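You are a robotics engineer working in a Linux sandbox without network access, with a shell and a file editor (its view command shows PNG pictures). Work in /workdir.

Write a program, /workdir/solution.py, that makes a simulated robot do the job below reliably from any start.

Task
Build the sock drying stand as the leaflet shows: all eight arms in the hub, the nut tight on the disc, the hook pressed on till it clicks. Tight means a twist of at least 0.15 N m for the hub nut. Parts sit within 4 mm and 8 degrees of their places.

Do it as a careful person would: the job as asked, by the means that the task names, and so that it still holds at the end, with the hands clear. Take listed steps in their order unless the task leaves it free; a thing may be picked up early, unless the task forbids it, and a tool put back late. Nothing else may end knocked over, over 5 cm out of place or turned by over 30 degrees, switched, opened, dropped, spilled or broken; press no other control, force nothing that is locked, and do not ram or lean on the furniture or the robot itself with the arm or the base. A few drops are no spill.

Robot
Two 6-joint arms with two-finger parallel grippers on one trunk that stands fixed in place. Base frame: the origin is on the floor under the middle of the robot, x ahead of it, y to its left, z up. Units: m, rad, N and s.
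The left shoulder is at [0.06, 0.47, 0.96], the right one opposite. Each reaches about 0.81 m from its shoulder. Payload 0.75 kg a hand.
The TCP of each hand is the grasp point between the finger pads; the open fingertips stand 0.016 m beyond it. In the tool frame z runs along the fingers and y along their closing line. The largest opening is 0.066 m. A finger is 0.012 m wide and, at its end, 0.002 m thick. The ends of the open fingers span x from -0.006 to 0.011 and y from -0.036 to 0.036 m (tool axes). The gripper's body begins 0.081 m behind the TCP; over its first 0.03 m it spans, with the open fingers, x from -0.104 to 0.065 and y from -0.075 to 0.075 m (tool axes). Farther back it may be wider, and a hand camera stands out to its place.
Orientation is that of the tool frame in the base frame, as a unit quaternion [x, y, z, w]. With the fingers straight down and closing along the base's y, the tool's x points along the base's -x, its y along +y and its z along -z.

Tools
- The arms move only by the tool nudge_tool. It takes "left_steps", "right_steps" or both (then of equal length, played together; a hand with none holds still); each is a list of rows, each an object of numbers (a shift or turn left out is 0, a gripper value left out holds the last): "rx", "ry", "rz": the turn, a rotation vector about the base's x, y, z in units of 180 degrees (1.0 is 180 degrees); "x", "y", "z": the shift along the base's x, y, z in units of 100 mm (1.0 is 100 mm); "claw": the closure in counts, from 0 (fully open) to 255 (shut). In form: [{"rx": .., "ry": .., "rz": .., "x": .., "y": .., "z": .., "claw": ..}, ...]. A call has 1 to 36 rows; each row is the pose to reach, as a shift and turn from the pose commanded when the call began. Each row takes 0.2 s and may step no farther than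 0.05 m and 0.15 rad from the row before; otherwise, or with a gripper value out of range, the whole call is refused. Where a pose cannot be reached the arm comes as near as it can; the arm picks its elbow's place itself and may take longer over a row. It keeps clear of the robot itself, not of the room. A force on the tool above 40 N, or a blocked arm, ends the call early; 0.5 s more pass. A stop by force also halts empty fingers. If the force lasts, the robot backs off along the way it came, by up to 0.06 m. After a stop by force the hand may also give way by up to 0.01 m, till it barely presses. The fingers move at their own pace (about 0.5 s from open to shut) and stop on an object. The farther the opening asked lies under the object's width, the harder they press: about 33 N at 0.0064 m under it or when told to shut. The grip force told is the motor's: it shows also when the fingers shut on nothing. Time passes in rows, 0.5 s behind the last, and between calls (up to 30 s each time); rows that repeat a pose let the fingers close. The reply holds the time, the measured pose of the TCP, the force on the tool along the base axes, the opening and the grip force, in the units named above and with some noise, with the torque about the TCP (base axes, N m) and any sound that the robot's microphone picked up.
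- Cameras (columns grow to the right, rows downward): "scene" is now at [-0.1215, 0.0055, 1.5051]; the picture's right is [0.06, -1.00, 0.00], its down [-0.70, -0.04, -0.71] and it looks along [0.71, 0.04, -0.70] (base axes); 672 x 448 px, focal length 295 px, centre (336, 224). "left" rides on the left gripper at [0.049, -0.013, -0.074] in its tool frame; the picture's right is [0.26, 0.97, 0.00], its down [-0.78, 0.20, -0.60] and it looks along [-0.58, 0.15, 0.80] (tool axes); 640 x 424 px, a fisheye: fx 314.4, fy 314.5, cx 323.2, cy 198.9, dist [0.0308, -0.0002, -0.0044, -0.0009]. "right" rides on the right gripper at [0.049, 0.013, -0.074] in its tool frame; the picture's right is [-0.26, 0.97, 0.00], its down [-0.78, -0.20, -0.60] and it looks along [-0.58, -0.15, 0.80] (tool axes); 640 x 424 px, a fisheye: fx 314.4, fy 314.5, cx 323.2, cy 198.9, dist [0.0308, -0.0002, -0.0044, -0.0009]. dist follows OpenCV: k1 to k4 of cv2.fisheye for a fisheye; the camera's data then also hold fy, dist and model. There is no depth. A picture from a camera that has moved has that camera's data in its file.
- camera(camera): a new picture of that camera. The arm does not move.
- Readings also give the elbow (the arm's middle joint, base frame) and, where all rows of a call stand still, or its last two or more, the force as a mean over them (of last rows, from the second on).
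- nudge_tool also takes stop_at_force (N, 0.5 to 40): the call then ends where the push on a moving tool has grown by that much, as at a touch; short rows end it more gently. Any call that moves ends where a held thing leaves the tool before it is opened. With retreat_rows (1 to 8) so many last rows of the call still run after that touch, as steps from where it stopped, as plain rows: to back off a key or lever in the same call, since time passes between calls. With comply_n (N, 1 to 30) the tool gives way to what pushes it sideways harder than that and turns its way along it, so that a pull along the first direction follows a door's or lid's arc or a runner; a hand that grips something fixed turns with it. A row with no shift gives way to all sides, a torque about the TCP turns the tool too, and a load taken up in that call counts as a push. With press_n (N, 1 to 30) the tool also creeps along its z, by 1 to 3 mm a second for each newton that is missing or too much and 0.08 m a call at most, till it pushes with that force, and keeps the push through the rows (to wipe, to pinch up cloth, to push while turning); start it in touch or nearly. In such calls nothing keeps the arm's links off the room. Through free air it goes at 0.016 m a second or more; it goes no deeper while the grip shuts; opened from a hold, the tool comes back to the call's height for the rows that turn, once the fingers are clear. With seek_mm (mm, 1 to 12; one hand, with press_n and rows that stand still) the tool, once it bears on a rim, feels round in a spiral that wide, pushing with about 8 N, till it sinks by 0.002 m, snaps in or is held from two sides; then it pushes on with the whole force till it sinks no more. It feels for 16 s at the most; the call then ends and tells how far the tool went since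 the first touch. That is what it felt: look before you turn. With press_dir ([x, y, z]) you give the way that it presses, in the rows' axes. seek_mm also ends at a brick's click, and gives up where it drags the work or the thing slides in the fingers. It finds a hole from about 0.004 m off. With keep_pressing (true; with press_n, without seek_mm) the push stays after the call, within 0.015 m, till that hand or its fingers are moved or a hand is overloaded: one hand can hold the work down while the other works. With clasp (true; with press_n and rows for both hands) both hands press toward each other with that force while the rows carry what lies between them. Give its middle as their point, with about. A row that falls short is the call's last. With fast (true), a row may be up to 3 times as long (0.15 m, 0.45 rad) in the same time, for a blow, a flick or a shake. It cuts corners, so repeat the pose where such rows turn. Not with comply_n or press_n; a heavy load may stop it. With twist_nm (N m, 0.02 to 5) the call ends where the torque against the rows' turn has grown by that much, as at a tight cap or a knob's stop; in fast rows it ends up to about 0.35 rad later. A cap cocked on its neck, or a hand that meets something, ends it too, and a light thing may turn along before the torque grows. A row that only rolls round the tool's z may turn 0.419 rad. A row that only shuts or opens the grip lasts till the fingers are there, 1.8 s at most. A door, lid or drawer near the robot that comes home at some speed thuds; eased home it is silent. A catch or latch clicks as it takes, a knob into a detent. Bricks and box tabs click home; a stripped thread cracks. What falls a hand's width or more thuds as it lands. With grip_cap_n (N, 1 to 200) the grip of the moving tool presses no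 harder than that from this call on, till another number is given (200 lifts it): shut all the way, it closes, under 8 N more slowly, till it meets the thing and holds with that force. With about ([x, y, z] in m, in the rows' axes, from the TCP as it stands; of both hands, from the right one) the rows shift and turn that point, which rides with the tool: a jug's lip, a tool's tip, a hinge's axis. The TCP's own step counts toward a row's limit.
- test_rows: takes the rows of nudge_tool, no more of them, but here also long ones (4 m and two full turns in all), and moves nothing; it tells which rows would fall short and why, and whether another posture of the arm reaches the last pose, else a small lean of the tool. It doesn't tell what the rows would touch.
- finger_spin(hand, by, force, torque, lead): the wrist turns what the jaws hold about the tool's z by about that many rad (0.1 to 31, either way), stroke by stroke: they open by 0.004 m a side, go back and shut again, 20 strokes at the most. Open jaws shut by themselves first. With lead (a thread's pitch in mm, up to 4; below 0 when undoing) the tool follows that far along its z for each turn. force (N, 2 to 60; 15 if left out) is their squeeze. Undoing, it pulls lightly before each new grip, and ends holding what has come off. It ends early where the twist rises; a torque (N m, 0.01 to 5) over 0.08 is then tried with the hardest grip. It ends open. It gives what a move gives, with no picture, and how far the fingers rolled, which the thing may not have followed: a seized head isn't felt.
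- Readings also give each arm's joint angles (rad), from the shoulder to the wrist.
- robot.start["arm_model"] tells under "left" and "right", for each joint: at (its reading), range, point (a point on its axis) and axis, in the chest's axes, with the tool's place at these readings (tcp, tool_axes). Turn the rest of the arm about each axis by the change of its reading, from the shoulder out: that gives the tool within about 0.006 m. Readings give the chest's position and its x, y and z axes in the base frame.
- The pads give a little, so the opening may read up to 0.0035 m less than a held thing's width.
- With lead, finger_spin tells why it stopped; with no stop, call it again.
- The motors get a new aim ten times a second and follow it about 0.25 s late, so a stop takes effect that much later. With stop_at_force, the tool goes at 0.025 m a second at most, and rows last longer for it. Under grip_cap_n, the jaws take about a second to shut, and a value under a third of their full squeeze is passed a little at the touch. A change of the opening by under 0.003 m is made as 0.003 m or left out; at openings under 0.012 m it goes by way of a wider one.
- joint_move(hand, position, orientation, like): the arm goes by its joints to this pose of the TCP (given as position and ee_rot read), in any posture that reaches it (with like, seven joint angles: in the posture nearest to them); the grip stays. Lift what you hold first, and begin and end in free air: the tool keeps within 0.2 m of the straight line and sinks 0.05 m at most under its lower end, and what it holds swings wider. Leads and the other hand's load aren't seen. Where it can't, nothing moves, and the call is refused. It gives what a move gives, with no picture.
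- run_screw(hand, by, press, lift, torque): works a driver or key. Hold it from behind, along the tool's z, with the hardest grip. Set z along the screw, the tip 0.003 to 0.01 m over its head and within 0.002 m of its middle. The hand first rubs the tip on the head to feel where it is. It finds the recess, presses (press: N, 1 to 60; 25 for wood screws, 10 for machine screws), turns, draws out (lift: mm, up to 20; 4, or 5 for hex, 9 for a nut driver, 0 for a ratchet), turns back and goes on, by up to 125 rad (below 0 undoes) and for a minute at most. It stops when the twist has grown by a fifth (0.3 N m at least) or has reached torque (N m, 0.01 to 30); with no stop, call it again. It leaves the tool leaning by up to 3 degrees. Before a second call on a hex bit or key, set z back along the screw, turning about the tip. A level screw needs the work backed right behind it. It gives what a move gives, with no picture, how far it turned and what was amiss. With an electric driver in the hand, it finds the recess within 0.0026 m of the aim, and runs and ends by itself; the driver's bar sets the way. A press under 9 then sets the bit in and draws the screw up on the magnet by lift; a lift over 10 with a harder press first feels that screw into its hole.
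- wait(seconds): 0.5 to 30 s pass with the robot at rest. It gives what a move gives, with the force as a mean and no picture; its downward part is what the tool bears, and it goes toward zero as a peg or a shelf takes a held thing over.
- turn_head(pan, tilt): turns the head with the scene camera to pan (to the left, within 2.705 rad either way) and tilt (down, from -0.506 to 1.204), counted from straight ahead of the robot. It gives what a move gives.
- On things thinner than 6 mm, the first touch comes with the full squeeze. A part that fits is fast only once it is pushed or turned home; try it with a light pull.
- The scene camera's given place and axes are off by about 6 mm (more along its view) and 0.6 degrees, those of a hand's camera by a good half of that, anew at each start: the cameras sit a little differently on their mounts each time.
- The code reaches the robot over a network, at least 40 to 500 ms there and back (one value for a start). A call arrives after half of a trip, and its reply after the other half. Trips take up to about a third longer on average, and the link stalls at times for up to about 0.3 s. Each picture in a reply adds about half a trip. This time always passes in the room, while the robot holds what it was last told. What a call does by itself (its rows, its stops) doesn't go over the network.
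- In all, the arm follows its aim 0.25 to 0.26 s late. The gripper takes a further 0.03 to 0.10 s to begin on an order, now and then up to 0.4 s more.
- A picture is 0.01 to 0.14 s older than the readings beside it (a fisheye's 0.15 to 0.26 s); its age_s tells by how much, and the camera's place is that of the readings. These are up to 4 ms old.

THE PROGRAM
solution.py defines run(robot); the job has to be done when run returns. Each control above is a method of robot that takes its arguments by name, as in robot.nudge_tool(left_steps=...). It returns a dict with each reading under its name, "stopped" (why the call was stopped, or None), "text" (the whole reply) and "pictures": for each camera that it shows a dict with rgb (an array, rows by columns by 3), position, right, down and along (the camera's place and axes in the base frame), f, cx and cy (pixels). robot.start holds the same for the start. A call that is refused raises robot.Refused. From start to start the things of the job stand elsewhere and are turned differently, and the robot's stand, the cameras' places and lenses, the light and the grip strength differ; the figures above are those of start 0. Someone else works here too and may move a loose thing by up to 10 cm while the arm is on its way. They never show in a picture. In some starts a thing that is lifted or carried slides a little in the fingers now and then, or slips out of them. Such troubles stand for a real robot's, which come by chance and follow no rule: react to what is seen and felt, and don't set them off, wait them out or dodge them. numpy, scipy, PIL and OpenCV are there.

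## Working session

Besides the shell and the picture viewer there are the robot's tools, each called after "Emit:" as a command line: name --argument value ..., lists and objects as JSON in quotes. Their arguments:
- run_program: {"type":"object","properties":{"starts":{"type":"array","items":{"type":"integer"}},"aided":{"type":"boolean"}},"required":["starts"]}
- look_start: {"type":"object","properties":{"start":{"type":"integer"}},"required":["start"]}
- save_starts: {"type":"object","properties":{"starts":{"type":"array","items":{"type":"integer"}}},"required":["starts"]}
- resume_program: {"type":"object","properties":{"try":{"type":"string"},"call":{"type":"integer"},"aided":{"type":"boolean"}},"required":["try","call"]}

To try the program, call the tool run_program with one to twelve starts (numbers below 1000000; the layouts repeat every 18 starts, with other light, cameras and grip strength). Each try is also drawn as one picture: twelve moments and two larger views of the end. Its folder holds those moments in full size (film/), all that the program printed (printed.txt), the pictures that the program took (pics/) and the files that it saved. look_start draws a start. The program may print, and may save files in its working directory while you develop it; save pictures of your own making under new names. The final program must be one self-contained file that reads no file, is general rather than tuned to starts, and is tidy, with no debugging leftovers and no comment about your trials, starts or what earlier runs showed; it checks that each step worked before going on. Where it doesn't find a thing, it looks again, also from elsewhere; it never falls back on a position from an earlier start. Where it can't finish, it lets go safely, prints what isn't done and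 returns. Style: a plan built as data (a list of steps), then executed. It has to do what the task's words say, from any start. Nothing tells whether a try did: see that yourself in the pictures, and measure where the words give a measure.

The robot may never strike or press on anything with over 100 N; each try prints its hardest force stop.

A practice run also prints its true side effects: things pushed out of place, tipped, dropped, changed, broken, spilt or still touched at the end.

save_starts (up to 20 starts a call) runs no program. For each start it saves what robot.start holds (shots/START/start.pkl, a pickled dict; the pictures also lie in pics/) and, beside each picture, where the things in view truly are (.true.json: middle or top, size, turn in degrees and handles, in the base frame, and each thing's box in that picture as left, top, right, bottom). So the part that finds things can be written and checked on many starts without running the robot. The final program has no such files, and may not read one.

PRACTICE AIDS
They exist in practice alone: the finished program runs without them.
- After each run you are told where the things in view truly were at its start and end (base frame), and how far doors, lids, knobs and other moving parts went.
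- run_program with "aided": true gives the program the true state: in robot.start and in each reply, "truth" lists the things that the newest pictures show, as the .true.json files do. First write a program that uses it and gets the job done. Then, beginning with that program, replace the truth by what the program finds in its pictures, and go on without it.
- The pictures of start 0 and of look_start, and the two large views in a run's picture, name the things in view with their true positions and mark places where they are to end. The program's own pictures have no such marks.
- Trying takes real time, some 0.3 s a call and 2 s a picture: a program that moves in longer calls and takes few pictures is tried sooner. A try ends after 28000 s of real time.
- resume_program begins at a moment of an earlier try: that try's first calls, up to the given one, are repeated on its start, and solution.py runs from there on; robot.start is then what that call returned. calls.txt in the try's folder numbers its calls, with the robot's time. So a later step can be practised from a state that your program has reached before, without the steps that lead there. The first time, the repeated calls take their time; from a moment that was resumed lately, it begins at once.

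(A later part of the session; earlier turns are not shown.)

Emit:
run_program --starts '[68,69,70,71,72,73,74]'

```text
start 68: the program ran to its end; ended at 1988 s after 1062 calls; force stops 0; side effects: none; picture: runs/040_start68/film.png
truly, at the start (base frame, m): sock stand foot middle [0.494, 0.004, 0.768], turned 47.0 degrees; square pole middle [0.544, -0.379, 0.821], turned -97.0 degrees; sock stand hub middle [0.305, -0.255, 0.786], turned -11.0 degrees; peg arm middle [0.393, 0.269, 0.782], turned -98.0 degrees; peg arm middle [0.429, 0.264, 0.782], turned -98.0 degrees; peg arm middle [0.465, 0.259, 0.782], turned -98.0 degrees; peg arm middle [0.5, 0.253, 0.782], turned -98.0 degrees; peg arm middle [0.536, 0.248, 0.782], turned -98.0 degrees; peg arm middle [0.572, 0.243, 0.782], turned -98.0 degrees; peg arm middle [0.607, 0.238, 0.782], turned -98.0 degrees; peg arm middle [0.643, 0.232, 0.782], turned -98.0 degrees; locking disc middle [0.49, -0.263, 0.751], turned 36.0 degrees; hub nut middle [0.614, -0.335, 0.752], turned 73.0 degrees; sock stand hook middle [0.56, -0.271, 0.752], turned -3.0 degrees; arm board middle [0.518, 0.247, 0.769], turned -98.0 degrees; hub board middle [0.46, -0.324, 0.752], turned -97.0 degrees
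truly, at the end (base frame, m): sock stand foot middle [0.377, 0.049, 0.768], turned 59.0 degrees; square pole middle [0.377, 0.049, 0.829], turned -121.0 degrees; sock stand hub middle [0.377, 0.049, 0.914], turned -121.0 degrees; peg arm middle [0.357, 0.127, 0.908], turned 104.0 degrees; peg arm middle [0.299, 0.029, 0.908], turned -166.0 degrees; peg arm middle [0.397, -0.029, 0.908], turned -76.0 degrees; peg arm middle [0.307, 0.09, 0.908], turned 149.0 degrees; peg arm middle [0.418, 0.119, 0.908], turned 59.0 degrees; peg arm middle [0.455, 0.069, 0.908], turned 14.0 degrees; peg arm middle [0.336, -0.021, 0.908], turned -121.0 degrees; peg arm middle [0.446, 0.008, 0.908], turned -31.0 degrees; locking disc middle [0.489, -0.263, 0.751], turned 36.0 degrees; hub nut middle [0.614, -0.335, 0.752], turned 73.0 degrees; sock stand hook middle [0.559, -0.271, 0.752], turned -4.0 degrees
Trouble with 'disc onto the hub': the disc is nowhere to be seen.
Trouble with 'disc onto the hub': the disc is nowhere to be seen.
Trouble with 'disc onto the hub': the disc is nowhere to be seen.
Trouble with 'disc onto the hub': the disc is nowhere to be seen.
Trouble with 'disc onto the hub': the disc is nowhere to be seen.
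Trouble with 'disc onto the hub': the disc is nowhere to be seen.
Trouble with 'disc onto the hub': the disc is nowhere to be seen.
Trouble with 'disc onto the hub': the disc is nowhere to be seen.
Trouble with 'disc onto the hub': the disc is nowhere to be seen.
Trouble with 'disc onto the hub': the disc is nowhere to be seen.
Trouble with 'disc onto the hub': the disc is nowhere to be seen.
Trouble with 'disc onto the hub': the disc is nowhere to be seen.
Not done: disc onto the hub; nut tight on the disc; hook pressed on till it clicks

start 69: the program ran to its end; ended at 1095 s after 739 calls; force stops 0; side effects: none; picture: runs/040_start69/film.png
truly, at the start (base frame, m): sock stand foot middle [0.441, -0.108, 0.783], turned 55.0 degrees; square pole middle [0.473, -0.377, 0.835], turned -99.0 degrees; sock stand hub middle [0.277, -0.349, 0.809], turned 31.0 degrees; peg arm middle [0.34, 0.206, 0.796], turned -98.0 degrees; peg arm middle [0.376, 0.201, 0.796], turned -98.0 degrees; peg arm middle [0.411, 0.196, 0.796], turned -98.0 degrees; peg arm middle [0.447, 0.191, 0.796], turned -98.0 degrees; peg arm middle [0.483, 0.186, 0.796], turned -98.0 degrees; peg arm middle [0.518, 0.181, 0.796], turned -98.0 degrees; peg arm middle [0.554, 0.176, 0.796], turned -98.0 degrees; peg arm middle [0.59, 0.171, 0.796], turned -98.0 degrees; locking disc middle [0.375, -0.33, 0.765], turned 156.0 degrees; hub nut middle [0.552, -0.406, 0.767], turned 88.0 degrees; sock stand hook middle [0.462, -0.414, 0.764], turned 37.0 degrees; arm board middle [0.464, 0.185, 0.783], turned -98.0 degrees; hub board middle [0.391, -0.318, 0.766], turned -99.0 degrees
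truly, at the end (base frame, m): sock stand foot middle [0.323, 0.024, 0.783], turned 57.0 degrees; square pole middle [0.323, 0.024, 0.843], turned -123.0 degrees; sock stand hub middle [0.322, 0.024, 0.929], turned -123.0 degrees; peg arm middle [0.307, 0.104, 0.924], turned 100.0 degrees; peg arm middle [0.243, 0.008, 0.924], turned -170.0 degrees; peg arm middle [0.337, -0.057, 0.924], turned -80.0 degrees; peg arm middle [0.255, 0.07, 0.924], turned 146.0 degrees; peg arm middle [0.369, 0.09, 0.924], turned 55.0 degrees; peg arm middle [0.403, 0.038, 0.924], turned 10.0 degrees; peg arm middle [0.276, -0.043, 0.924], turned -125.0 degrees; peg arm middle [0.389, -0.023, 0.924], turned -35.0 degrees; locking disc middle [0.322, 0.024, 0.961], turned 42.0 degrees; hub nut middle [0.322, 0.024, 0.98], turned 12.0 degrees; sock stand hook middle [0.322, 0.023, 1.016], turned -155.0 degrees
Trouble with 'arm 1 into the hub': the arm does not find its way in.
The nut is on the disc, with a twist of about 0.45 N m.
The stand is built.

start 70: the program ran to its end; ended at 1179 s after 678 calls; force stops 0; side effects: none; picture: runs/040_start70/film.png
truly, at the start (base frame, m): sock stand foot middle [0.542, 0.059, 0.773], turned -78.0 degrees; square pole middle [0.661, -0.255, 0.825], turned -73.0 degrees; sock stand hub middle [0.55, -0.269, 0.799], turned 144.0 degrees; peg arm middle [0.351, 0.36, 0.786], turned -99.0 degrees; peg arm middle [0.387, 0.355, 0.786], turned -99.0 degrees; peg arm middle [0.423, 0.349, 0.786], turned -99.0 degrees; peg arm middle [0.458, 0.343, 0.786], turned -99.0 degrees; peg arm middle [0.494, 0.337, 0.786], turned -99.0 degrees; peg arm middle [0.529, 0.331, 0.786], turned -99.0 degrees; peg arm middle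 [0.565, 0.325, 0.786], turned -99.0 degrees; peg arm middle [0.6, 0.32, 0.786], turned -99.0 degrees; locking disc middle [0.683, -0.182, 0.754], turned 23.0 degrees; hub nut middle [0.385, -0.338, 0.757], turned 164.0 degrees; sock stand hook middle [0.608, -0.215, 0.757], turned -127.0 degrees; arm board middle [0.475, 0.336, 0.773], turned -99.0 degrees
truly, at the end (base frame, m): sock stand foot middle [0.387, 0.061, 0.773], turned -68.0 degrees; square pole middle [0.387, 0.061, 0.833], turned -68.0 degrees; sock stand hub middle [0.387, 0.061, 0.919], turned 112.0 degrees; peg arm middle [0.353, -0.013, 0.914], turned -115.0 degrees; peg arm middle [0.358, 0.137, 0.914], turned 111.0 degrees; peg arm middle [0.311, 0.032, 0.914], turned -159.0 degrees; peg arm middle [0.416, -0.015, 0.914], turned -70.0 degrees; peg arm middle [0.463, 0.091, 0.914], turned 21.0 degrees; peg arm middle [0.312, 0.094, 0.914], turned 156.0 degrees; peg arm middle [0.461, 0.028, 0.914], turned -25.0 degrees; peg arm middle [0.421, 0.136, 0.914], turned 65.0 degrees; locking disc middle [0.387, 0.062, 0.951], turned 100.0 degrees; hub nut middle [0.387, 0.061, 0.97], turned 31.0 degrees; sock stand hook middle [0.386, 0.061, 1.006], turned -169.0 degrees
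Trouble with 'place the foot': the foot is not where it was.
Trouble with 'arm 8 into the hub': the arm is not where it was.
The nut is on the disc, with a twist of about 0.32 N m.
The stand is built.

start 71: the program ran to its end; ended at 1227 s after 681 calls; force stops 0; side effects: none; picture: runs/040_start71/film.png
truly, at the start (base frame, m): sock stand foot middle [0.448, 0.078, 0.769], turned -37.0 degrees; square pole middle [0.506, -0.307, 0.822], turned -86.0 degrees; sock stand hub middle [0.448, -0.194, 0.795], turned -51.0 degrees; peg arm middle [0.282, 0.406, 0.783], turned -94.0 degrees; peg arm middle [0.318, 0.403, 0.783], turned -94.0 degrees; peg arm middle [0.354, 0.4, 0.783], turned -94.0 degrees; peg arm middle [0.39, 0.398, 0.783], turned -94.0 degrees; peg arm middle [0.425, 0.395, 0.783], turned -94.0 degrees; peg arm middle [0.461, 0.393, 0.783], turned -94.0 degrees; peg arm middle [0.497, 0.39, 0.783], turned -94.0 degrees; peg arm middle [0.533, 0.388, 0.783], turned -94.0 degrees; locking disc middle [0.293, -0.324, 0.752], turned 159.0 degrees; hub nut middle [0.249, -0.19, 0.753], turned -161.0 degrees; sock stand hook middle [0.398, -0.283, 0.753], turned 127.0 degrees; arm board middle [0.407, 0.392, 0.77], turned -94.0 degrees; hub board middle [0.413, -0.269, 0.753], turned -86.0 degrees
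truly, at the end (base frame, m): sock stand foot middle [0.371, 0.059, 0.769], turned -45.0 degrees; square pole middle [0.371, 0.059, 0.83], turned -135.0 degrees; sock stand hub middle [0.371, 0.059, 0.915], turned 46.0 degrees; peg arm middle [0.452, 0.058, 0.911], turned -1.0 degrees; peg arm middle [0.313, 0.116, 0.911], turned 135.0 degrees; peg arm middle [0.369, -0.022, 0.911], turned -91.0 degrees; peg arm middle [0.428, 0.001, 0.911], turned -45.0 degrees; peg arm middle [0.312, 0.002, 0.911], turned -136.0 degrees; peg arm middle [0.428, 0.117, 0.911], turned 45.0 degrees; peg arm middle [0.289, 0.06, 0.911], turned 179.0 degrees; peg arm middle [0.372, 0.14, 0.911], turned 89.0 degrees; locking disc middle [0.371, 0.059, 0.948], turned -54.0 degrees; hub nut middle [0.371, 0.059, 0.967], turned 93.0 degrees; sock stand hook middle [0.37, 0.059, 1.003], turned -170.0 degrees; arm board middle [0.401, 0.393, 0.77], turned -93.0 degrees
Trouble with 'arm 1 into the hub': the arm does not find its way in.
The nut is on the disc, with a twist of about 0.44 N m.
The stand is built.

start 72: the program ran to its end; ended at 1055 s after 666 calls; force stops 0; side effects: none; picture: runs/040_start72/film.png
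truly, at the start (base frame, m): sock stand foot middle [0.56, 0.007, 0.775], turned 132.0 degrees; square pole middle [0.603, -0.385, 0.827], turned -96.0 degrees; sock stand hub middle [0.504, -0.329, 0.801], turned 64.0 degrees; peg arm middle [0.436, 0.251, 0.788], turned -82.0 degrees; peg arm middle [0.471, 0.257, 0.788], turned -82.0 degrees; peg arm middle [0.507, 0.262, 0.788], turned -82.0 degrees; peg arm middle [0.543, 0.267, 0.788], turned -82.0 degrees; peg arm middle [0.578, 0.272, 0.788], turned -82.0 degrees; peg arm middle [0.614, 0.278, 0.788], turned -82.0 degrees; peg arm middle [0.649, 0.283, 0.788], turned -82.0 degrees; peg arm middle [0.685, 0.288, 0.788], turned -82.0 degrees; locking disc middle [0.667, -0.381, 0.749], turned 37.0 degrees; hub nut middle [0.426, -0.396, 0.767], turned 64.0 degrees; sock stand hook middle [0.344, -0.323, 0.751], turned -111.0 degrees; hub board middle [0.518, -0.331, 0.758], turned -96.0 degrees
truly, at the end (base frame, m): sock stand foot middle [0.405, 0.069, 0.775], turned 145.0 degrees; square pole middle [0.405, 0.069, 0.835], turned -35.0 degrees; sock stand hub middle [0.405, 0.069, 0.921], turned 55.0 degrees; peg arm middle [0.324, 0.058, 0.916], turned -172.0 degrees; peg arm middle [0.392, 0.15, 0.916], turned 99.0 degrees; peg arm middle [0.34, 0.118, 0.916], turned 143.0 degrees; peg arm middle [0.454, 0.135, 0.916], turned 53.0 degrees; peg arm middle [0.416, -0.011, 0.916], turned -82.0 degrees; peg arm middle [0.485, 0.083, 0.916], turned 9.0 degrees; peg arm middle [0.356, 0.004, 0.916], turned -127.0 degrees; peg arm middle [0.47, 0.021, 0.916], turned -37.0 degrees; locking disc middle [0.405, 0.069, 0.953], turned 120.0 degrees; hub nut middle [0.405, 0.069, 0.973], turned -33.0 degrees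; sock stand hook middle [0.404, 0.07, 1.008], turned 168.0 degrees
The nut is on the disc, with a twist of about 0.37 N m.
The stand is built.

start 73: the program ran to its end; ended at 1267 s after 686 calls; force stops 0; side effects: none; picture: runs/040_start73/film.png
truly, at the start (base frame, m): sock stand foot middle [0.583, 0.127, 0.777], turned -110.0 degrees; square pole middle [0.671, -0.217, 0.829], turned -88.0 degrees; sock stand hub middle [0.659, -0.149, 0.803], turned -77.0 degrees; peg arm middle [0.412, 0.355, 0.79], turned -81.0 degrees; peg arm middle [0.447, 0.361, 0.79], turned -81.0 degrees; peg arm middle [0.483, 0.366, 0.79], turned -81.0 degrees; peg arm middle [0.519, 0.372, 0.79], turned -81.0 degrees; peg arm middle [0.554, 0.377, 0.79], turned -81.0 degrees; peg arm middle [0.59, 0.383, 0.79], turned -81.0 degrees; peg arm middle [0.625, 0.389, 0.79], turned -81.0 degrees; peg arm middle [0.661, 0.394, 0.79], turned -81.0 degrees; locking disc middle [0.414, -0.146, 0.751], turned -138.0 degrees; hub nut middle [0.561, -0.116, 0.769], turned -168.0 degrees; sock stand hook middle [0.488, -0.256, 0.759], turned 30.0 degrees; arm board middle [0.537, 0.371, 0.777], turned -81.0 degrees; hub board middle [0.579, -0.175, 0.76], turned -88.0 degrees
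truly, at the end (base frame, m): sock stand foot middle [0.451, 0.106, 0.777], turned -110.0 degrees; square pole middle [0.451, 0.106, 0.837], turned -20.0 degrees; sock stand hub middle [0.45, 0.106, 0.923], turned -110.0 degrees; peg arm middle [0.376, 0.072, 0.918], turned -156.0 degrees; peg arm middle [0.417, 0.18, 0.919], turned 114.0 degrees; peg arm middle [0.483, 0.031, 0.918], turned -67.0 degrees; peg arm middle [0.525, 0.138, 0.918], turned 23.0 degrees; peg arm middle [0.374, 0.134, 0.918], turned 160.0 degrees; peg arm middle [0.48, 0.181, 0.918], turned 68.0 degrees; peg arm middle [0.421, 0.03, 0.918], turned -111.0 degrees; peg arm middle [0.526, 0.076, 0.918], turned -22.0 degrees; locking disc middle [0.451, 0.106, 0.955], turned -88.0 degrees; hub nut middle [0.45, 0.106, 0.975], turned 169.0 degrees; sock stand hook middle [0.45, 0.106, 1.01], turned 177.0 degrees
The nut is on the disc, with a twist of about 0.41 N m.
The stand is built.

start 74: the program ran to its end; ended at 1051 s after 688 calls; force stops 0; side effects: none; picture: runs/040_start74/film.png
truly, at the start (base frame, m): sock stand foot middle [0.437, -0.096, 0.779], turned 158.0 degrees; square pole middle [0.483, -0.408, 0.832], turned -96.0 degrees; sock stand hub middle [0.562, -0.317, 0.797], turned -78.0 degrees; peg arm middle [0.33, 0.186, 0.793], turned -70.0 degrees; peg arm middle [0.364, 0.198, 0.793], turned -70.0 degrees; peg arm middle [0.398, 0.21, 0.793], turned -70.0 degrees; peg arm middle [0.432, 0.222, 0.793], turned -70.0 degrees; peg arm middle [0.466, 0.235, 0.793], turned -70.0 degrees; peg arm middle [0.5, 0.247, 0.793], turned -70.0 degrees; peg arm middle [0.533, 0.259, 0.793], turned -70.0 degrees; peg arm middle [0.567, 0.271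, 0.793], turned -70.0 degrees; locking disc middle [0.558, -0.416, 0.754], turned -85.0 degrees; hub nut middle [0.398, -0.346, 0.771], turned 164.0 degrees; sock stand hook middle [0.245, -0.402, 0.755], turned 21.0 degrees; arm board middle [0.45, 0.224, 0.78], turned -70.0 degrees; hub board middle [0.398, -0.354, 0.763], turned -96.0 degrees
truly, at the end (base frame, m): sock stand foot middle [0.309, -0.026, 0.779], turned 149.0 degrees; square pole middle [0.309, -0.026, 0.84], turned -31.0 degrees; sock stand hub middle [0.31, -0.026, 0.925], turned -31.0 degrees; peg arm middle [0.23, -0.045, 0.921], turned -166.0 degrees; peg arm middle [0.291, 0.053, 0.921], turned 103.0 degrees; peg arm middle [0.24, 0.016, 0.921], turned 149.0 degrees; peg arm middle [0.328, -0.105, 0.921], turned -77.0 degrees; peg arm middle [0.355, 0.041, 0.921], turned 55.0 degrees; peg arm middle [0.389, -0.01, 0.921], turned 11.0 degrees; peg arm middle [0.266, -0.095, 0.921], turned -122.0 degrees; peg arm middle [0.378, -0.07, 0.921], turned -33.0 degrees; locking disc middle [0.31, -0.026, 0.958], turned 55.0 degrees; hub nut middle [0.31, -0.026, 0.977], turned -92.0 degrees; sock stand hook middle [0.309, -0.026, 1.013], turned -144.0 degrees; hub board middle [0.396, -0.354, 0.763], turned -97.0 degrees
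The nut is on the disc, with a twist of about 0.32 N m.
The stand is built.
```

```bash
cd /workdir; ls runs/040_start68 | head; ls runs/040_start68/pics | wc -l; ls runs/040_start68/pics | head -8; cat dev/lib.py; cat dev/surveys.py; cat src/35_fitting.py; head -30 runs/040_start68/calls.txt | cut -c1-200
```

```text
calls.txt
film
film.png
pics
printed.txt
solution.py
798
000_left.json
000_left.png
000_right.json
000_right.png
000_scene.json
000_scene.png
008_scene.json
008_scene.png
import glob,pickle,time,sys,json,os
for _f in sorted(glob.glob('/workdir/src/*.py')): exec(compile(open(_f).read(),_f,'exec'))
np.set_printoptions(precision=4, suppress=True, linewidth=180)
fmt=lambda v,k='%5.1f':' '.join(k%x for x in np.ravel(v))
def load(run):
    d=pickle.load(open(sorted(glob.glob(f'/workdir/runs/{run}/log.pkl'))[0],'rb')); V=[]
    for x in d['views']:
        v=View.__new__(View); v.__dict__.update(x); v.rgb=cv2.imdecode(np.frombuffer(x['rgb'],np.uint8),1); v.screens=[]; v.stray=0.002 if v.camera=='scene' else 0.0005
        for side,(T,w) in zip(('left','right'),v.hands):
            if side==v.camera:
                v.tool=v.pose@inverse(d['dump']['cal'][side][1]); v.screens+=[(s,U,0.0008) for s,U in hand_bodies(v.tool,w)[:2]]
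            else: v.screens+=[(s,U,0.002) for s,U in hand_bodies(T,w)]
        V.append(v)
    return d['log'],V,d['dump']
def sheet(ims,cols,path='/tmp/m.png'):
    h=max(i.shape[0] for i in ims); w=max(i.shape[1] for i in ims); M=np.zeros((h*((len(ims)-1)//cols+1),w*cols,3),np.uint8)
    for k,i in enumerate(ims): M[h*(k//cols):h*(k//cols)+i.shape[0],w*(k%cols):w*(k%cols)+i.shape[1]]=i
    cv2.imwrite(path,M[...,::-1])
def crop(v,p,size,out=480,up=UP):
    """pinhole look-at crop of width size (m) at point p; returns image and projector"""
    eye=v.pose[:3,3]; z=unit(p-eye); d=np.linalg.norm(p-eye)
    if abs(z@up)>0.995: up=-v.pose[:3,1]
    x=unit(np.cross(z,up)); y=np.cross(z,x)
    g=(np.arange(out)-(out-1)/2)/out*size
    P=p+g[None,:,None]*x+g[:,None,None]*y
    uv=v.project(P).astype(np.float32)
    im=cv2.remap(v.rgb,uv[...,0],uv[...,1],cv2.INTER_CUBIC)
    def pr(Q):
        L=(Q-eye)@np.c_[x,y,z]; return L[...,:2]/L[...,2:]*d/size*out+(out-1)/2
    return im,pr
def tr(V,name,i=0,k=31): return ([t for t in V[k].truth if t['name']==name] or [t for v in V for t in v.truth or [] if t['name']==name])[i]
def tp(t): return pose([*t['centre'][:2],t['foot_top_z'][0]])@turn('z',t['yaw']*DEG)
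def load_old(run):
    d=pickle.load(open(f'/workdir/runs/{run}/log.pkl','rb'))
    class R: start=d[0][2]; Refused=KeyError
    rig=Rig(R); V=[]
    if '17' in run:
        rig.arms['left'].calibrate(np.r_[32,-11,2.5,-60,41,15,-0.9,1.8,-2.4,7,-1,0,np.zeros(6)]*1e-3)
        rig.arms['right'].calibrate(np.r_[-2,-6,2,39,-25,-39,-3.8,0.1,4.2,3,3,-1,np.zeros(6)]*1e-3)
    for name,kw,rep,_ in d[1:]:
        if name=='camera':
            R.camera=lambda camera,rep=rep: rep
            v=rig.look(kw['camera']); v.truth=rep.get('truth'); v.n=len(V); v.hands=[(a.tool(),a.opening()) for a in rig.arms.values()]; V.append(v)
        elif 'left_position' in rep: rig.readings=rep
    return V
def overlay(v,shape,T,size=None,out=400,p=None,screens=(),label=''):
    c,r=shape.ball; p=apply(T,c) if p is None else p
    im,pr=crop(v,p,size or 2.2*r,out); P=Probe(shape,T,v,screens,4)
    if P.count:
        h,_=P.match(np.zeros(6),1.0)
        for q,hh in zip(pr(P.points),h): cv2.circle(im,tuple(int(x) for x in q*16),16,(0,0,255) if hh>0.3 else (255,0,0),-1,cv2.LINE_AA,4)
    cv2.putText(im,f'{v.n}{v.camera[0]} {label}',(5,20),0,0.6,(255,0,255),1); return im
def measure(build,par,free,sets,rounds=6,stray=0.0007):
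    """sets: list of [T, views]"""
    par=dict(par)
    for it in range(rounds):
        S=build(**par); Ds=[build(**{**par,k:par[k]+1e-4}).edges for k in free]; n=len(free); blur=[2,1.5,1.2,1,0.8,0.8,0.8,0.8][it]
        H=np.eye(n)/3.0**2; g=np.zeros(n); back=[]
        for s in sets:
            T,views=s[:2]; m=6+3*len(views); A=np.zeros((n+m,n+m)); b=np.zeros(n+m)
            A[n:,n:]=np.diag(np.r_[[0.01]*3,[0.05]*3,[stray]*(m-6)]**-2.)
            if len(s)==2: s.append(np.zeros((len(views),6)))
            b[n+6:]=-s[2][:,:3].ravel()/stray**2
            for k,v in enumerate(views):
                Tk=nudged(T,s[2][k]); P=Probe(S,Tk,v,(),8)
                if not P.count: continue
                h,miss=P.match(np.zeros(6),blur); eye=apply(inverse(Tk),v.pose[:3,3]); J=np.zeros((P.count,n+m)); o=outline(S.edges[P.samples],eye)
                for j,E in enumerate(Ds): J[:,j]=np.sum((outline(E[P.samples],eye)-o)@T[:3,:3].T*P.by_step[:,:3],1)*1e4
                J[:,n:n+6]=P.by_step; J[:,n+6+3*k:n+9+3*k]=P.by_step[:,:3]; w=P.weight*h/(h+0.25)/blur**2
                A+=J.T*w@J; b+=J.T*w@miss
            L=np.linalg.inv(A[n:,n:]); H+=A[:n,:n]-A[:n,n:]@L@A[n:,:n]; g+=b[:n]-A[:n,n:]@L@b[n:]; back.append((L@b[n:],L@A[n:,:n]))
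        d=np.linalg.solve(H,g)
        for k,x in zip(free,d): par[k]+=x
        for s,(u,W) in zip(sets,back):
            e=u-W@d; s[0]=nudged(s[0],e[:6]); s[2][:,:3]+=e[6:].reshape(-1,3)
    print('  '+'  '.join(f'{k}={par[k]:.2f}±{e:.2f}' for k,e in zip(free,np.sqrt(np.diag(np.linalg.inv(H))))))
    return par
def near(V,p,dmax=0.25):
    return sorted([v for v in V if np.linalg.norm(p-v.pose[:3,3])<dmax and v.shows(v.project(p),25) and not hidden(p[None],v.pose[:3,3],v.screens,0.004)[0]],key=lambda v:np.linalg.norm(p-v.pose[:3,3]))
import copy
def seen_from(v,T):
    w,back=copy.copy(v),inverse(T); w.pose=back@v.pose; w.screens=[(s,back@U,m) for s,U,m in v.screens]; return w
View.seen_from=seen_from
def dbg(*a):
    if VERBOSE: print(*a)
VERBOSE=True
def note(*a): return ''
def plot(sets,title='',size=(400,300),lines=False):
    im=np.full((size[1],size[0],3),255,np.uint8); A=np.vstack([np.c_[x,y] for x,y in sets if len(x)]); lo,hi=A.min(0),A.max(0); pad=(hi-lo)*0.08+1e-9; lo-=pad; hi+=pad
    P=lambda x,y:(int((x-lo[0])/(hi[0]-lo[0])*size[0]),int((hi[1]-y)/(hi[1]-lo[1])*size[1]))
    for d in (0,1):
        st=10**np.floor(np.log10((hi[d]-lo[d])/4)); st*=5 if (hi[d]-lo[d])/st>20 else 2 if (hi[d]-lo[d])/st>9 else 1
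        for v in np.arange(np.ceil(lo[d]/st),hi[d]/st)*st:
            a,b=(P(v,lo[1]),P(v,hi[1])) if d==0 else (P(lo[0],v),P(hi[0],v)); cv2.line(im,a,b,(220,220,220)); cv2.putText(im,'%g'%round(v,6),(a[0]+1,a[1]-3),0,0.35,(0,0,0))
    for (x,y),c in zip(sets,itertools.cycle([(255,0,0),(0,150,0),(0,0,255),(200,150,0),(200,0,200),(0,170,170),(0,0,0),(130,130,130)])):
        for p in zip(x,y): cv2.circle(im,P(*p),2,c,-1)
        if lines: cv2.polylines(im,[np.array([P(*p) for p in zip(x,y)])],False,c)
    cv2.putText(im,title,(40,14),0,0.5,(0,0,0)); return im
def world(run,mark='end',call=None):
    d=pickle.load(open(sorted(glob.glob(f'/workdir/runs/{run}*/log.pkl'))[0],'rb')); S=d['dump']['marks'][mark]
    class R: start=S['start']; Refused=KeyError
    w=Builder(R); w.rig.readings=S['readings']; w.rig.head_mount=S['head']; b=w.bench; b.height,b.rim=S['height'],S['rim']; b.table_edge=Shape([],S['edge'].astype(float))
    for t,e in zip(b.things,S['things']): t.__dict__.update(e); t.holder={'foot':FOOT,'arm board':RACK,'hub board':BOARD}.get(e['holder']) if 'holder' in e else FOOT if e['fitted'] or t.kind is FOOT else RACK if t.kind is PEG_ARM else None
    for a,e in zip(w.arms,S['arms']): a.__dict__.update(e); a.held=None if e['held'] is None else b.things[e['held']]
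    if call: w.rig.readings=next(c['r'] for c in d['log'][call-1::-1] if 'left_position' in c['r'])
    return w
# surveys.py RUN... : offline survey on logged views, against the truth
exec(open('/workdir/dev/lib.py').read())
import re
NAMES={'foot':'sock stand foot','arm board':'arm board','hub board':'hub board','pole':'square pole','hub':'sock stand hub','disc':'locking disc','nut':'hub nut','hook':'sock stand hook','arm':'peg arm'}
for run in sys.argv[1:]:
    L,V,D=load(run); w=world(run,'find'); w.bench=b=Bench(w.rig); M={}
    def dbg(*a): M.setdefault(a[1],[]).append(a[2][3:6])
    t=time.time(); b.survey(V[:31]); out=[]
    for th in b.things:
        if th.kind is LEAFLET: continue
        ts=[t for v in V[:31] for t in v.truth or [] if t['name']==NAMES[th.kind.name]]
        e=None if th.pose is None else min(np.linalg.norm((th.middle-t['centre'])[:2]) for t in ts)*1e3 if ts else 0
        bad='' if e is not None and e<14 else '!MISS' if e is None else '!WRONG'
        if e is not None and ts and th.kind is not PEG_ARM and abs(angle_between(th.pose[:3,2],UP)/DEG-ts[0]['tilt'])>10: bad+='!TILT'
        if bad or th.kind in (POLE,HUB,DISC,NUT,HOOK): out.append(th.kind.name+','.join(M[th.kind.name][:2])+bad)
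    print(run,*out,'arms',min(M['arm']),len(M['arm']),'%.0fs'%(time.time()-t),flush=True)
# ---------------------------------------------------------------- fitting shapes to pictures

FAINT = 0.016


def outline(edges, eye):
    """Where the edge samples lie for an eye at this place."""
    centre, direction, radius = edges[:, :3], edges[:, 3:6], edges[:, 6:]
    sight = np.cross(direction, np.cross(eye - centre, direction))
    sine = np.minimum(np.abs(radius) / (np.linalg.norm(sight, axis=1, keepdims=True) + 1e-9), 1)
    return centre + radius * np.sqrt(1 - sine ** 2) * np.cross(direction, unit(sight)) + abs(radius) * sine * unit(sight)


class Probe:
    """The edges that one view shows near the edges of a shape, up to reach pixels to either side."""

    def __init__(self, shape, T, view, screens, reach, stride=1):
        eye = view.pose[:3, 3]
        own_eye = apply(inverse(T), eye)
        local = outline(shape.edges[::stride], own_eye)
        points, direction = apply(T, local), shape.edges[::stride, 3:6] @ T[:3, :3].T
        seen = view.shows(view.project(points)) & (np.abs(np.sum(unit(points - eye) * direction, 1)) < 0.97)
        seen[seen] = ~shape.blocks(local[seen], own_eye, -0.15 * MM)
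        seen[seen] = ~hidden(points[seen], eye, view.screens + list(screens))
        self.points, self.count = points[seen], seen.sum()
        if not self.count:
            return
        self.pixels = view.project(self.points)
        by_shift = (view.project(self.points[:, None] + 1e-5 * np.eye(3)) - self.pixels[:, None]) * 1e5
        along = np.einsum("ni,nij->nj", direction[seen], by_shift)
        self.weight = np.minimum(np.linalg.norm(along, axis=1) * 2 * MM / 5, 1)
        self.normal = unit(along)[:, ::-1] * [1, -1]
        across = np.einsum("nij,nj->ni", by_shift, self.normal)
        self.by_step = np.c_[across, np.cross(self.points - T[:3, 3], across)]
        self.roughness = 0.5 * MM * np.linalg.norm(across, axis=1)
        self.sight = unit(self.points.mean(0) - eye)

        offsets = np.arange(-reach - 1, reach + 2)
        track = self.pixels[:, None] + offsets[:, None] * self.normal[:, None]
        x, y = view.slopes_at(track)
        nx, ny = self.normal.T[..., None, None].astype(np.float32)
        rise, skew = np.sqrt(((x * nx + y * ny) ** 2).mean(2)), ((y * nx - x * ny) ** 2).mean(2)
        before, here, after = rise[:, :-2], rise[:, 1:-1], rise[:, 2:]
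        power = np.maximum(here ** 2 - 4 * skew[:, 1:-1], 0) * ((here > before) & (here >= after))
        self.strength = power / (power + FAINT ** 2) * (0.7 + 0.3 * np.tanh(here / (6 * FAINT)))
        bend = np.minimum(before + after - 2 * here, -1e-6)
        self.place = offsets[1:-1] + np.clip((before - after) / (2 * bend), -0.5, 0.5)
        self.reach = reach

    def match(self, step, blur):
        """For the shape moved by this step: how well each sample lies on an edge, and how far that is."""
        miss = self.place - (self.by_step @ step)[:, None]
        pull = self.strength * np.exp(-0.5 * (miss / blur) ** 2)
        return pull.max(1), (pull * miss).sum(1) / (pull.sum(1) + 1e-9)

    def rate(self, steps, blur):
        """The same, roughly, for many steps at once."""
        nearness = np.exp(-0.5 * (np.arange(-3 * blur, 3 * blur + 1) / blur) ** 2)
        spread = np.minimum(cv2.filter2D(self.strength, -1, nearness[None], borderType=cv2.BORDER_CONSTANT), 0.9)
        column = np.clip(np.rint(self.by_step @ steps.T).astype(int) + self.reach + 1, 0, 2 * self.reach + 2)
        return self.weight @ np.take_along_axis(np.pad(spread, ((0, 0), (1, 1))), column, 1)


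@dataclasses.dataclass
class Fit:
    pose: np.ndarray
    quality: float = 0.0
    support: float = 0.0
    strays: np.ndarray = None

    @property
    def merit(self):
        """The share of its edges that were found, marked down where they are few."""
        return self.quality * self.support / (self.support + 8)


def refine(shape, T, views, screens, expected, stiffness, rounds):
    """Draws a shape onto the nearest edges.

    Each camera may stray a little from its place, and more along its sight, as apparent size tells little."""
    strays = np.zeros((len(views), 6))
    for blurs in rounds:
        probes = [Probe(shape, nudged(T, own), view, screens, int(3 * blurs[0] + 2))
                  for view, own in zip(views, strays)]
        step, moves = np.zeros(6), np.zeros_like(strays)
        for blur in blurs:
            normal, pull = stiffness.copy(), stiffness @ (between(T, expected) - step)
            support, total, own_terms = 0.0, 1e-9, []
            for k, probe in enumerate(probes):
                if not probe.count:
                    continue
                hold, miss = probe.match(step + moves[k], blur)
                weight = probe.weight * hold / (hold + 0.25) / (blur ** 2 + probe.roughness ** 2)
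                H, g = weight * probe.by_step.T @ probe.by_step, weight * probe.by_step.T @ miss
                growth = np.abs(probe.by_step[:, :3] @ probe.sight)
                lengthwise = probe.sight * min(0.4 * (weight @ growth) / (weight @ growth ** 2 + 1e-9), 0.008)
                tether = np.linalg.inv(views[k].stray ** 2 * np.eye(3) + np.outer(lengthwise, lengthwise))
                loose = np.linalg.inv(H[:3, :3] + tether)
                own_pull = g[:3] - tether @ (strays[k] + moves[k])[:3]
                normal += H - H[:, :3] @ loose @ H[:3]
                pull += g - H[:, :3] @ loose @ own_pull
                own_terms.append((k, loose @ own_pull, loose @ H[:3]))
                support, total = support + probe.weight @ hold, total + probe.weight.sum()
            change = np.linalg.solve(normal, pull)
            step += change
            for k, free, tied in own_terms:
                moves[k, :3] += free - tied @ change
        T, strays = nudged(T, step), strays + moves
    sideways = [np.cross(probe.sight, np.cross(own[:3], probe.sight)) if probe.count else np.zeros(3)
                for probe, own in zip(probes, strays)]
    return Fit(T, support / total, support, np.array(sideways))


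def ranked(shape, poses, views, screens=()):
    """The poses, those first at which the views show the most edges near the shape's."""
    def rating(T):
        probes = [Probe(shape, T, view, screens, 6, stride=3) for view in views]
        return sum(probe.weight @ (probe.match(np.zeros(6), 2)[0] - 0.15) for probe in probes if probe.count)

    return sorted(poses, key=rating, reverse=True)


def fit(shape, T, spread, views, screens=(), frame=None, tries=4):
    """The pose near T at which the shape's edges best match the views.

    spread tells how far it may shift and turn along the axes of the frame; without one, about its middle."""
    frame = pose(apply(T, shape.ball[0])) if frame is None else frame
    axes = frame[:3, :3]
    factor = np.block([[axes, cross_matrices(frame[:3, 3] - T[:3, 3]) @ axes], [0 * axes, axes]]) * spread
    stiffness = np.linalg.inv(factor @ factor.T)
    draws = np.random.default_rng(0).normal(size=(1500, 6))
    steps, rating, moves = draws @ factor.T, np.zeros(len(draws)), []
    for view in views:
        first = Probe(shape, T, view, screens, 1, stride=3)
        if first.count > 5:
            moves.append(first.by_step[::max(1, first.count // 12)] @ steps.T)
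            size = np.sqrt(np.mean(moves[-1] ** 2))
            probe = Probe(shape, T, view, screens, int(min(3 * size + 3, 60)), stride=3)
            rating += probe.rate(steps, int(np.clip(size / 4, 2, 4)))
    if not moves:
        return Fit(T)
    moves, starts = np.vstack(moves), [T]
    for _ in range(tries - 1):
        best = rating.argmax()
        if rating[best] > 0:
            starts.append(nudged(T, steps[best]))
            rating[np.mean((moves - moves[:, [best]]) ** 2, 0) < 3.0 ** 2] = 0
    rough = [refine(shape, start, views, screens, T, stiffness, [(3, 3, 2, 2), (2, 1.4, 1, 1)])
             for start in starts]
    best = max(rough, key=lambda f: f.support * f.quality - 0.2 * between(T, f.pose) @ stiffness @ between(T, f.pose))
    return refine(shape, best.pose, views, screens, T, stiffness, [(1.6, 1.3, 1, 0.8, 0.8, 0.8)])


1 1.0 s joint_move
2 4.0 s nudge_tool
3 5.0 s joint_move
4 9.1 s nudge_tool
5 10.5 s turn_head
6 10.6 s camera
7 12.2 s turn_head
8 12.3 s camera
9 13.7 s turn_head
10 13.8 s camera
11 16.5 s nudge_tool
12 16.6 s camera
13 18.6 s nudge_tool
14 18.7 s camera
15 20.6 s nudge_tool
16 20.7 s camera
17 24.4 s nudge_tool
18 24.5 s camera
19 26.5 s nudge_tool
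20 26.6 s camera
21 29.1 s nudge_tool
22 29.2 s camera
23 31.7 s nudge_tool
24 31.8 s camera
25 33.8 s nudge_tool
26 33.9 s camera
27 36.6 s nudge_tool
28 36.7 s camera
29 39.8 s nudge_tool
30 39.9 s camera
```

View /workdir/runs/040_start68/film.png

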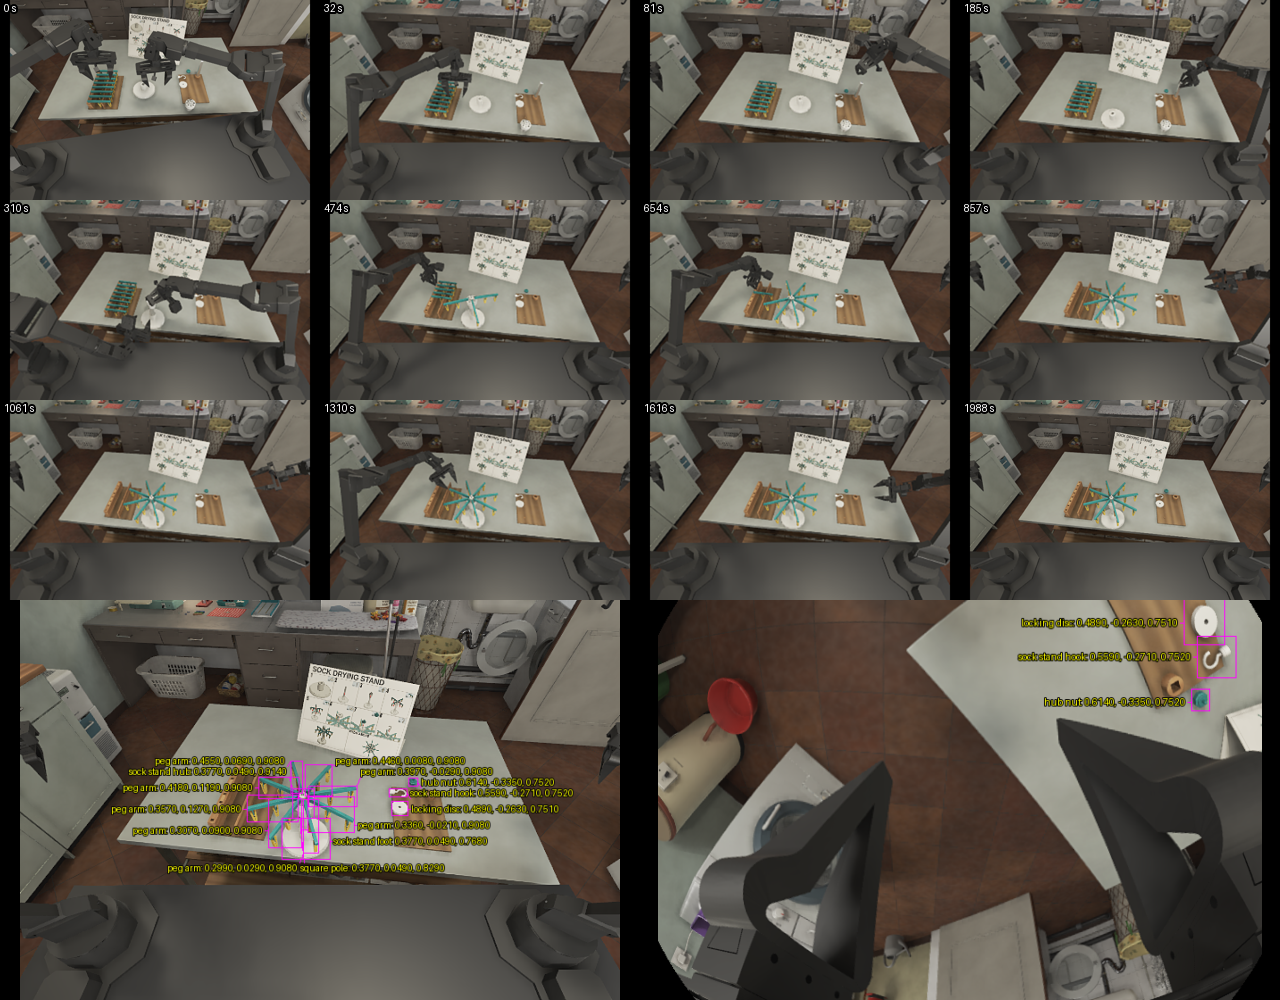

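Emit:
save_starts --starts '[68]'

```text
shots/68: start.pkl, pics/000_scene.true.json, pics/000_right.true.json, pics/000_left.true.json
```

```bash
cd /workdir && ls runs/040_start68/pics | grep json | head -40 | tr '\n' ' '; cat runs/040_start68/pics/014_left.json 2>/dev/null | head -c 900; cat src/30_calibration.py
```

```text
000_left.json 000_right.json 000_scene.json 008_scene.json 010_scene.json 012_scene.json 014_left.json 016_left.json 019_left.json 021_left.json 024_left.json 026_left.json 029_left.json 031_left.json 033_left.json 036_left.json 039_left.json 041_left.json 043_left.json 046_left.json 050_right.json 052_right.json 054_right.json 057_right.json 059_right.json 061_right.json 064_right.json 066_right.json 068_right.json 071_right.json 074_right.json 076_right.json 078_right.json 081_right.json 085_right.json 099_right.json 1001_right.json 1003_right.json 1005_right.json 1008_left.json {"position": [0.2883, 0.5288, 1.1224], "right": [0.1907, 0.9775, -0.0898], "down": [0.5267, -0.0246, 0.8497], "along": [0.8284, -0.2093, -0.5194], "f": 314.4, "cx": 323.2, "cy": 198.9, "fy": 314.5, "dist": [0.0308, -0.0002, -0.0044, -0.0009], "model": "fisheye", "age_s": 0.237}# ---------------------------------------------------------------- self-calibration

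def feature_tracks(views):
    """Features that several views share, as arrays of view number, feature number and ray."""
    sift = cv2.SIFT_create(1200, contrastThreshold=0.015, enable_precise_upscale=True)
    rays, looks = [], []
    for view in views:
        keys, found = sift.detectAndCompute(cv2.cvtColor(view.rgb, cv2.COLOR_RGB2GRAY), None)
        pixels = np.array([key.pt for key in keys]).reshape(-1, 2)
        found = np.zeros((0, 128), np.float32) if found is None else found
        ray = view.rays(pixels)
        keep = view.shows(pixels) & ~hidden(apply(view.pose, 2 * ray), view.pose[:3, 3], view.screens, 5 * MM)
        rays.append(ray[keep])
        looks.append(np.sqrt(found[keep] / found[keep].sum(1, keepdims=True)))
    first = np.cumsum([0] + [len(ray) for ray in rays])
    links = [np.zeros((0, 2), int)]
    for a, b in itertools.combinations(range(len(views)), 2):
        if min(len(rays[a]), len(rays[b])) < 12:
            continue
        likeness = looks[a] @ looks[b].T
        own = np.arange(len(likeness))
        partner, best = likeness.argmax(1), likeness.max(1)
        mutual = likeness.argmax(0)[partner] == own
        likeness[own, partner] = 0
        own = own[mutual & (1 - best < 0.55 * (1 - likeness.max(1)))]
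        if len(own) < 12:
            continue
        x, y = rays[a][own], rays[b][partner[own]]
        _, agree = cv2.findEssentialMat(x[:, :2] / x[:, 2:], y[:, :2] / y[:, 2:], np.eye(3), cv2.RANSAC,
                                        0.99, 0.003, 200)
        if agree is not None and agree.sum() >= 10:
            own = own[agree[:, 0] > 0]
            links.append(np.c_[first[a] + own, first[b] + partner[own]])
    links = np.vstack(links)
    graph = sparse.coo_matrix((np.ones(len(links)), links.T), shape=(first[-1], first[-1]))
    track = connected_components(graph, directed=False)[1]
    seen_in = np.repeat(np.arange(len(views)), np.diff(first))
    distinct = np.bincount(np.unique(np.c_[track, seen_in], axis=0)[:, 0])
    keep = (distinct[track] >= 2) & (distinct[track] >= 0.9 * np.bincount(track)[track])
    return seen_in[keep], np.unique(track[keep], return_inverse=True)[1], np.vstack(rays)[keep]


def block_rows(blocks, columns, count):
    """A sparse matrix with one block in each block row."""
    return sparse.bsr_matrix((blocks, columns, np.arange(len(blocks) + 1)),
                             shape=(len(blocks) * blocks.shape[1], count * blocks.shape[2])).tocsr()


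def bundle_adjust(tracks, camera_poses, spread):
    """Finds the unknowns of camera_poses(unknowns), expected within spread, for which the tracks' rays meet.

    Each camera may also stray a little by itself, as the encoders are coarse. Returns the unknowns and, for
    each view, how many of its rays agree with them."""
    seen_in, track, rays = tracks
    size, views, features = len(spread), len(camera_poses(0 * spread)), track.max(initial=0) + 1
    stiffness = np.r_[spread, np.tile([0.35 * MM] * 3 + [0.0009] * 3, views)] ** -2.0
    x = np.zeros(len(stiffness))
    for step, tolerance in enumerate([0.05] * 5 + [0.015] * 5 + [0.005] * 5 + [0.0015] * 12):
        nominal = camera_poses(x[:size])
        poses = np.array([nudged(T, stray) for T, stray in zip(nominal, x[size:].reshape(-1, 6))])
        eye, seen = poses[seen_in, :3, 3], np.einsum("nij,nj->ni", poses[seen_in, :3, :3], rays)
        if step in (0, 5, 10):
            across = (1 + tolerance ** 2) * np.eye(3) - seen[:, :, None] * seen[:, None]
            total, pull = np.zeros((features, 3, 3)), np.zeros((features, 3, 1))
            np.add.at(total, track, across)
            np.add.at(pull, track, across @ (eye + seen)[..., None])
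            points = np.linalg.solve(total + 1e-12 * np.eye(3), pull)[..., 0]
        distance = np.linalg.norm(points[track] - eye, axis=1)
        expected = (points[track] - eye) / distance[:, None]
        miss = np.linalg.norm(expected - seen, axis=1)
        weight = ((distance > 0.08) / np.hypot(tolerance, miss))[:, None, None]
        by_point = weight * (np.eye(3) - expected[:, :, None] * expected[:, None]) / distance[:, None, None]
        A = block_rows(np.concatenate([-by_point, weight * cross_matrices(seen)], 2), seen_in, views)
        B = block_rows(by_point, track, features)
        residual = (weight[:, 0] * (expected - seen)).ravel()
        own = np.zeros((features, 3, 3))
        np.add.at(own, track, by_point.transpose(0, 2, 1) @ by_point)
        loose = block_rows(np.linalg.inv(own + 4 * np.eye(3)), np.arange(features), features)
        coupling, point_pull = A.T @ B, B.T @ residual
        if step % 5 == 0:
            by_unknown = [np.concatenate([between(*pair) for pair in zip(nominal, camera_poses(x[:size] + d))])
                          for d in 1e-5 * np.eye(size)]
            G = np.c_[1e5 * np.array(by_unknown).T, np.eye(6 * views)]
        normal = G.T @ (A.T @ A - coupling @ loose @ coupling.T).toarray() @ G + np.diag(stiffness)
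        change = -np.linalg.solve(normal, G.T @ (A.T @ residual - coupling @ (loose @ point_pull)) + stiffness * x)
        x += change
        points -= (loose @ (point_pull + coupling.T @ (G @ change))).reshape(-1, 3)
    return x[:size], np.bincount(seen_in, miss < 0.003, views)
```

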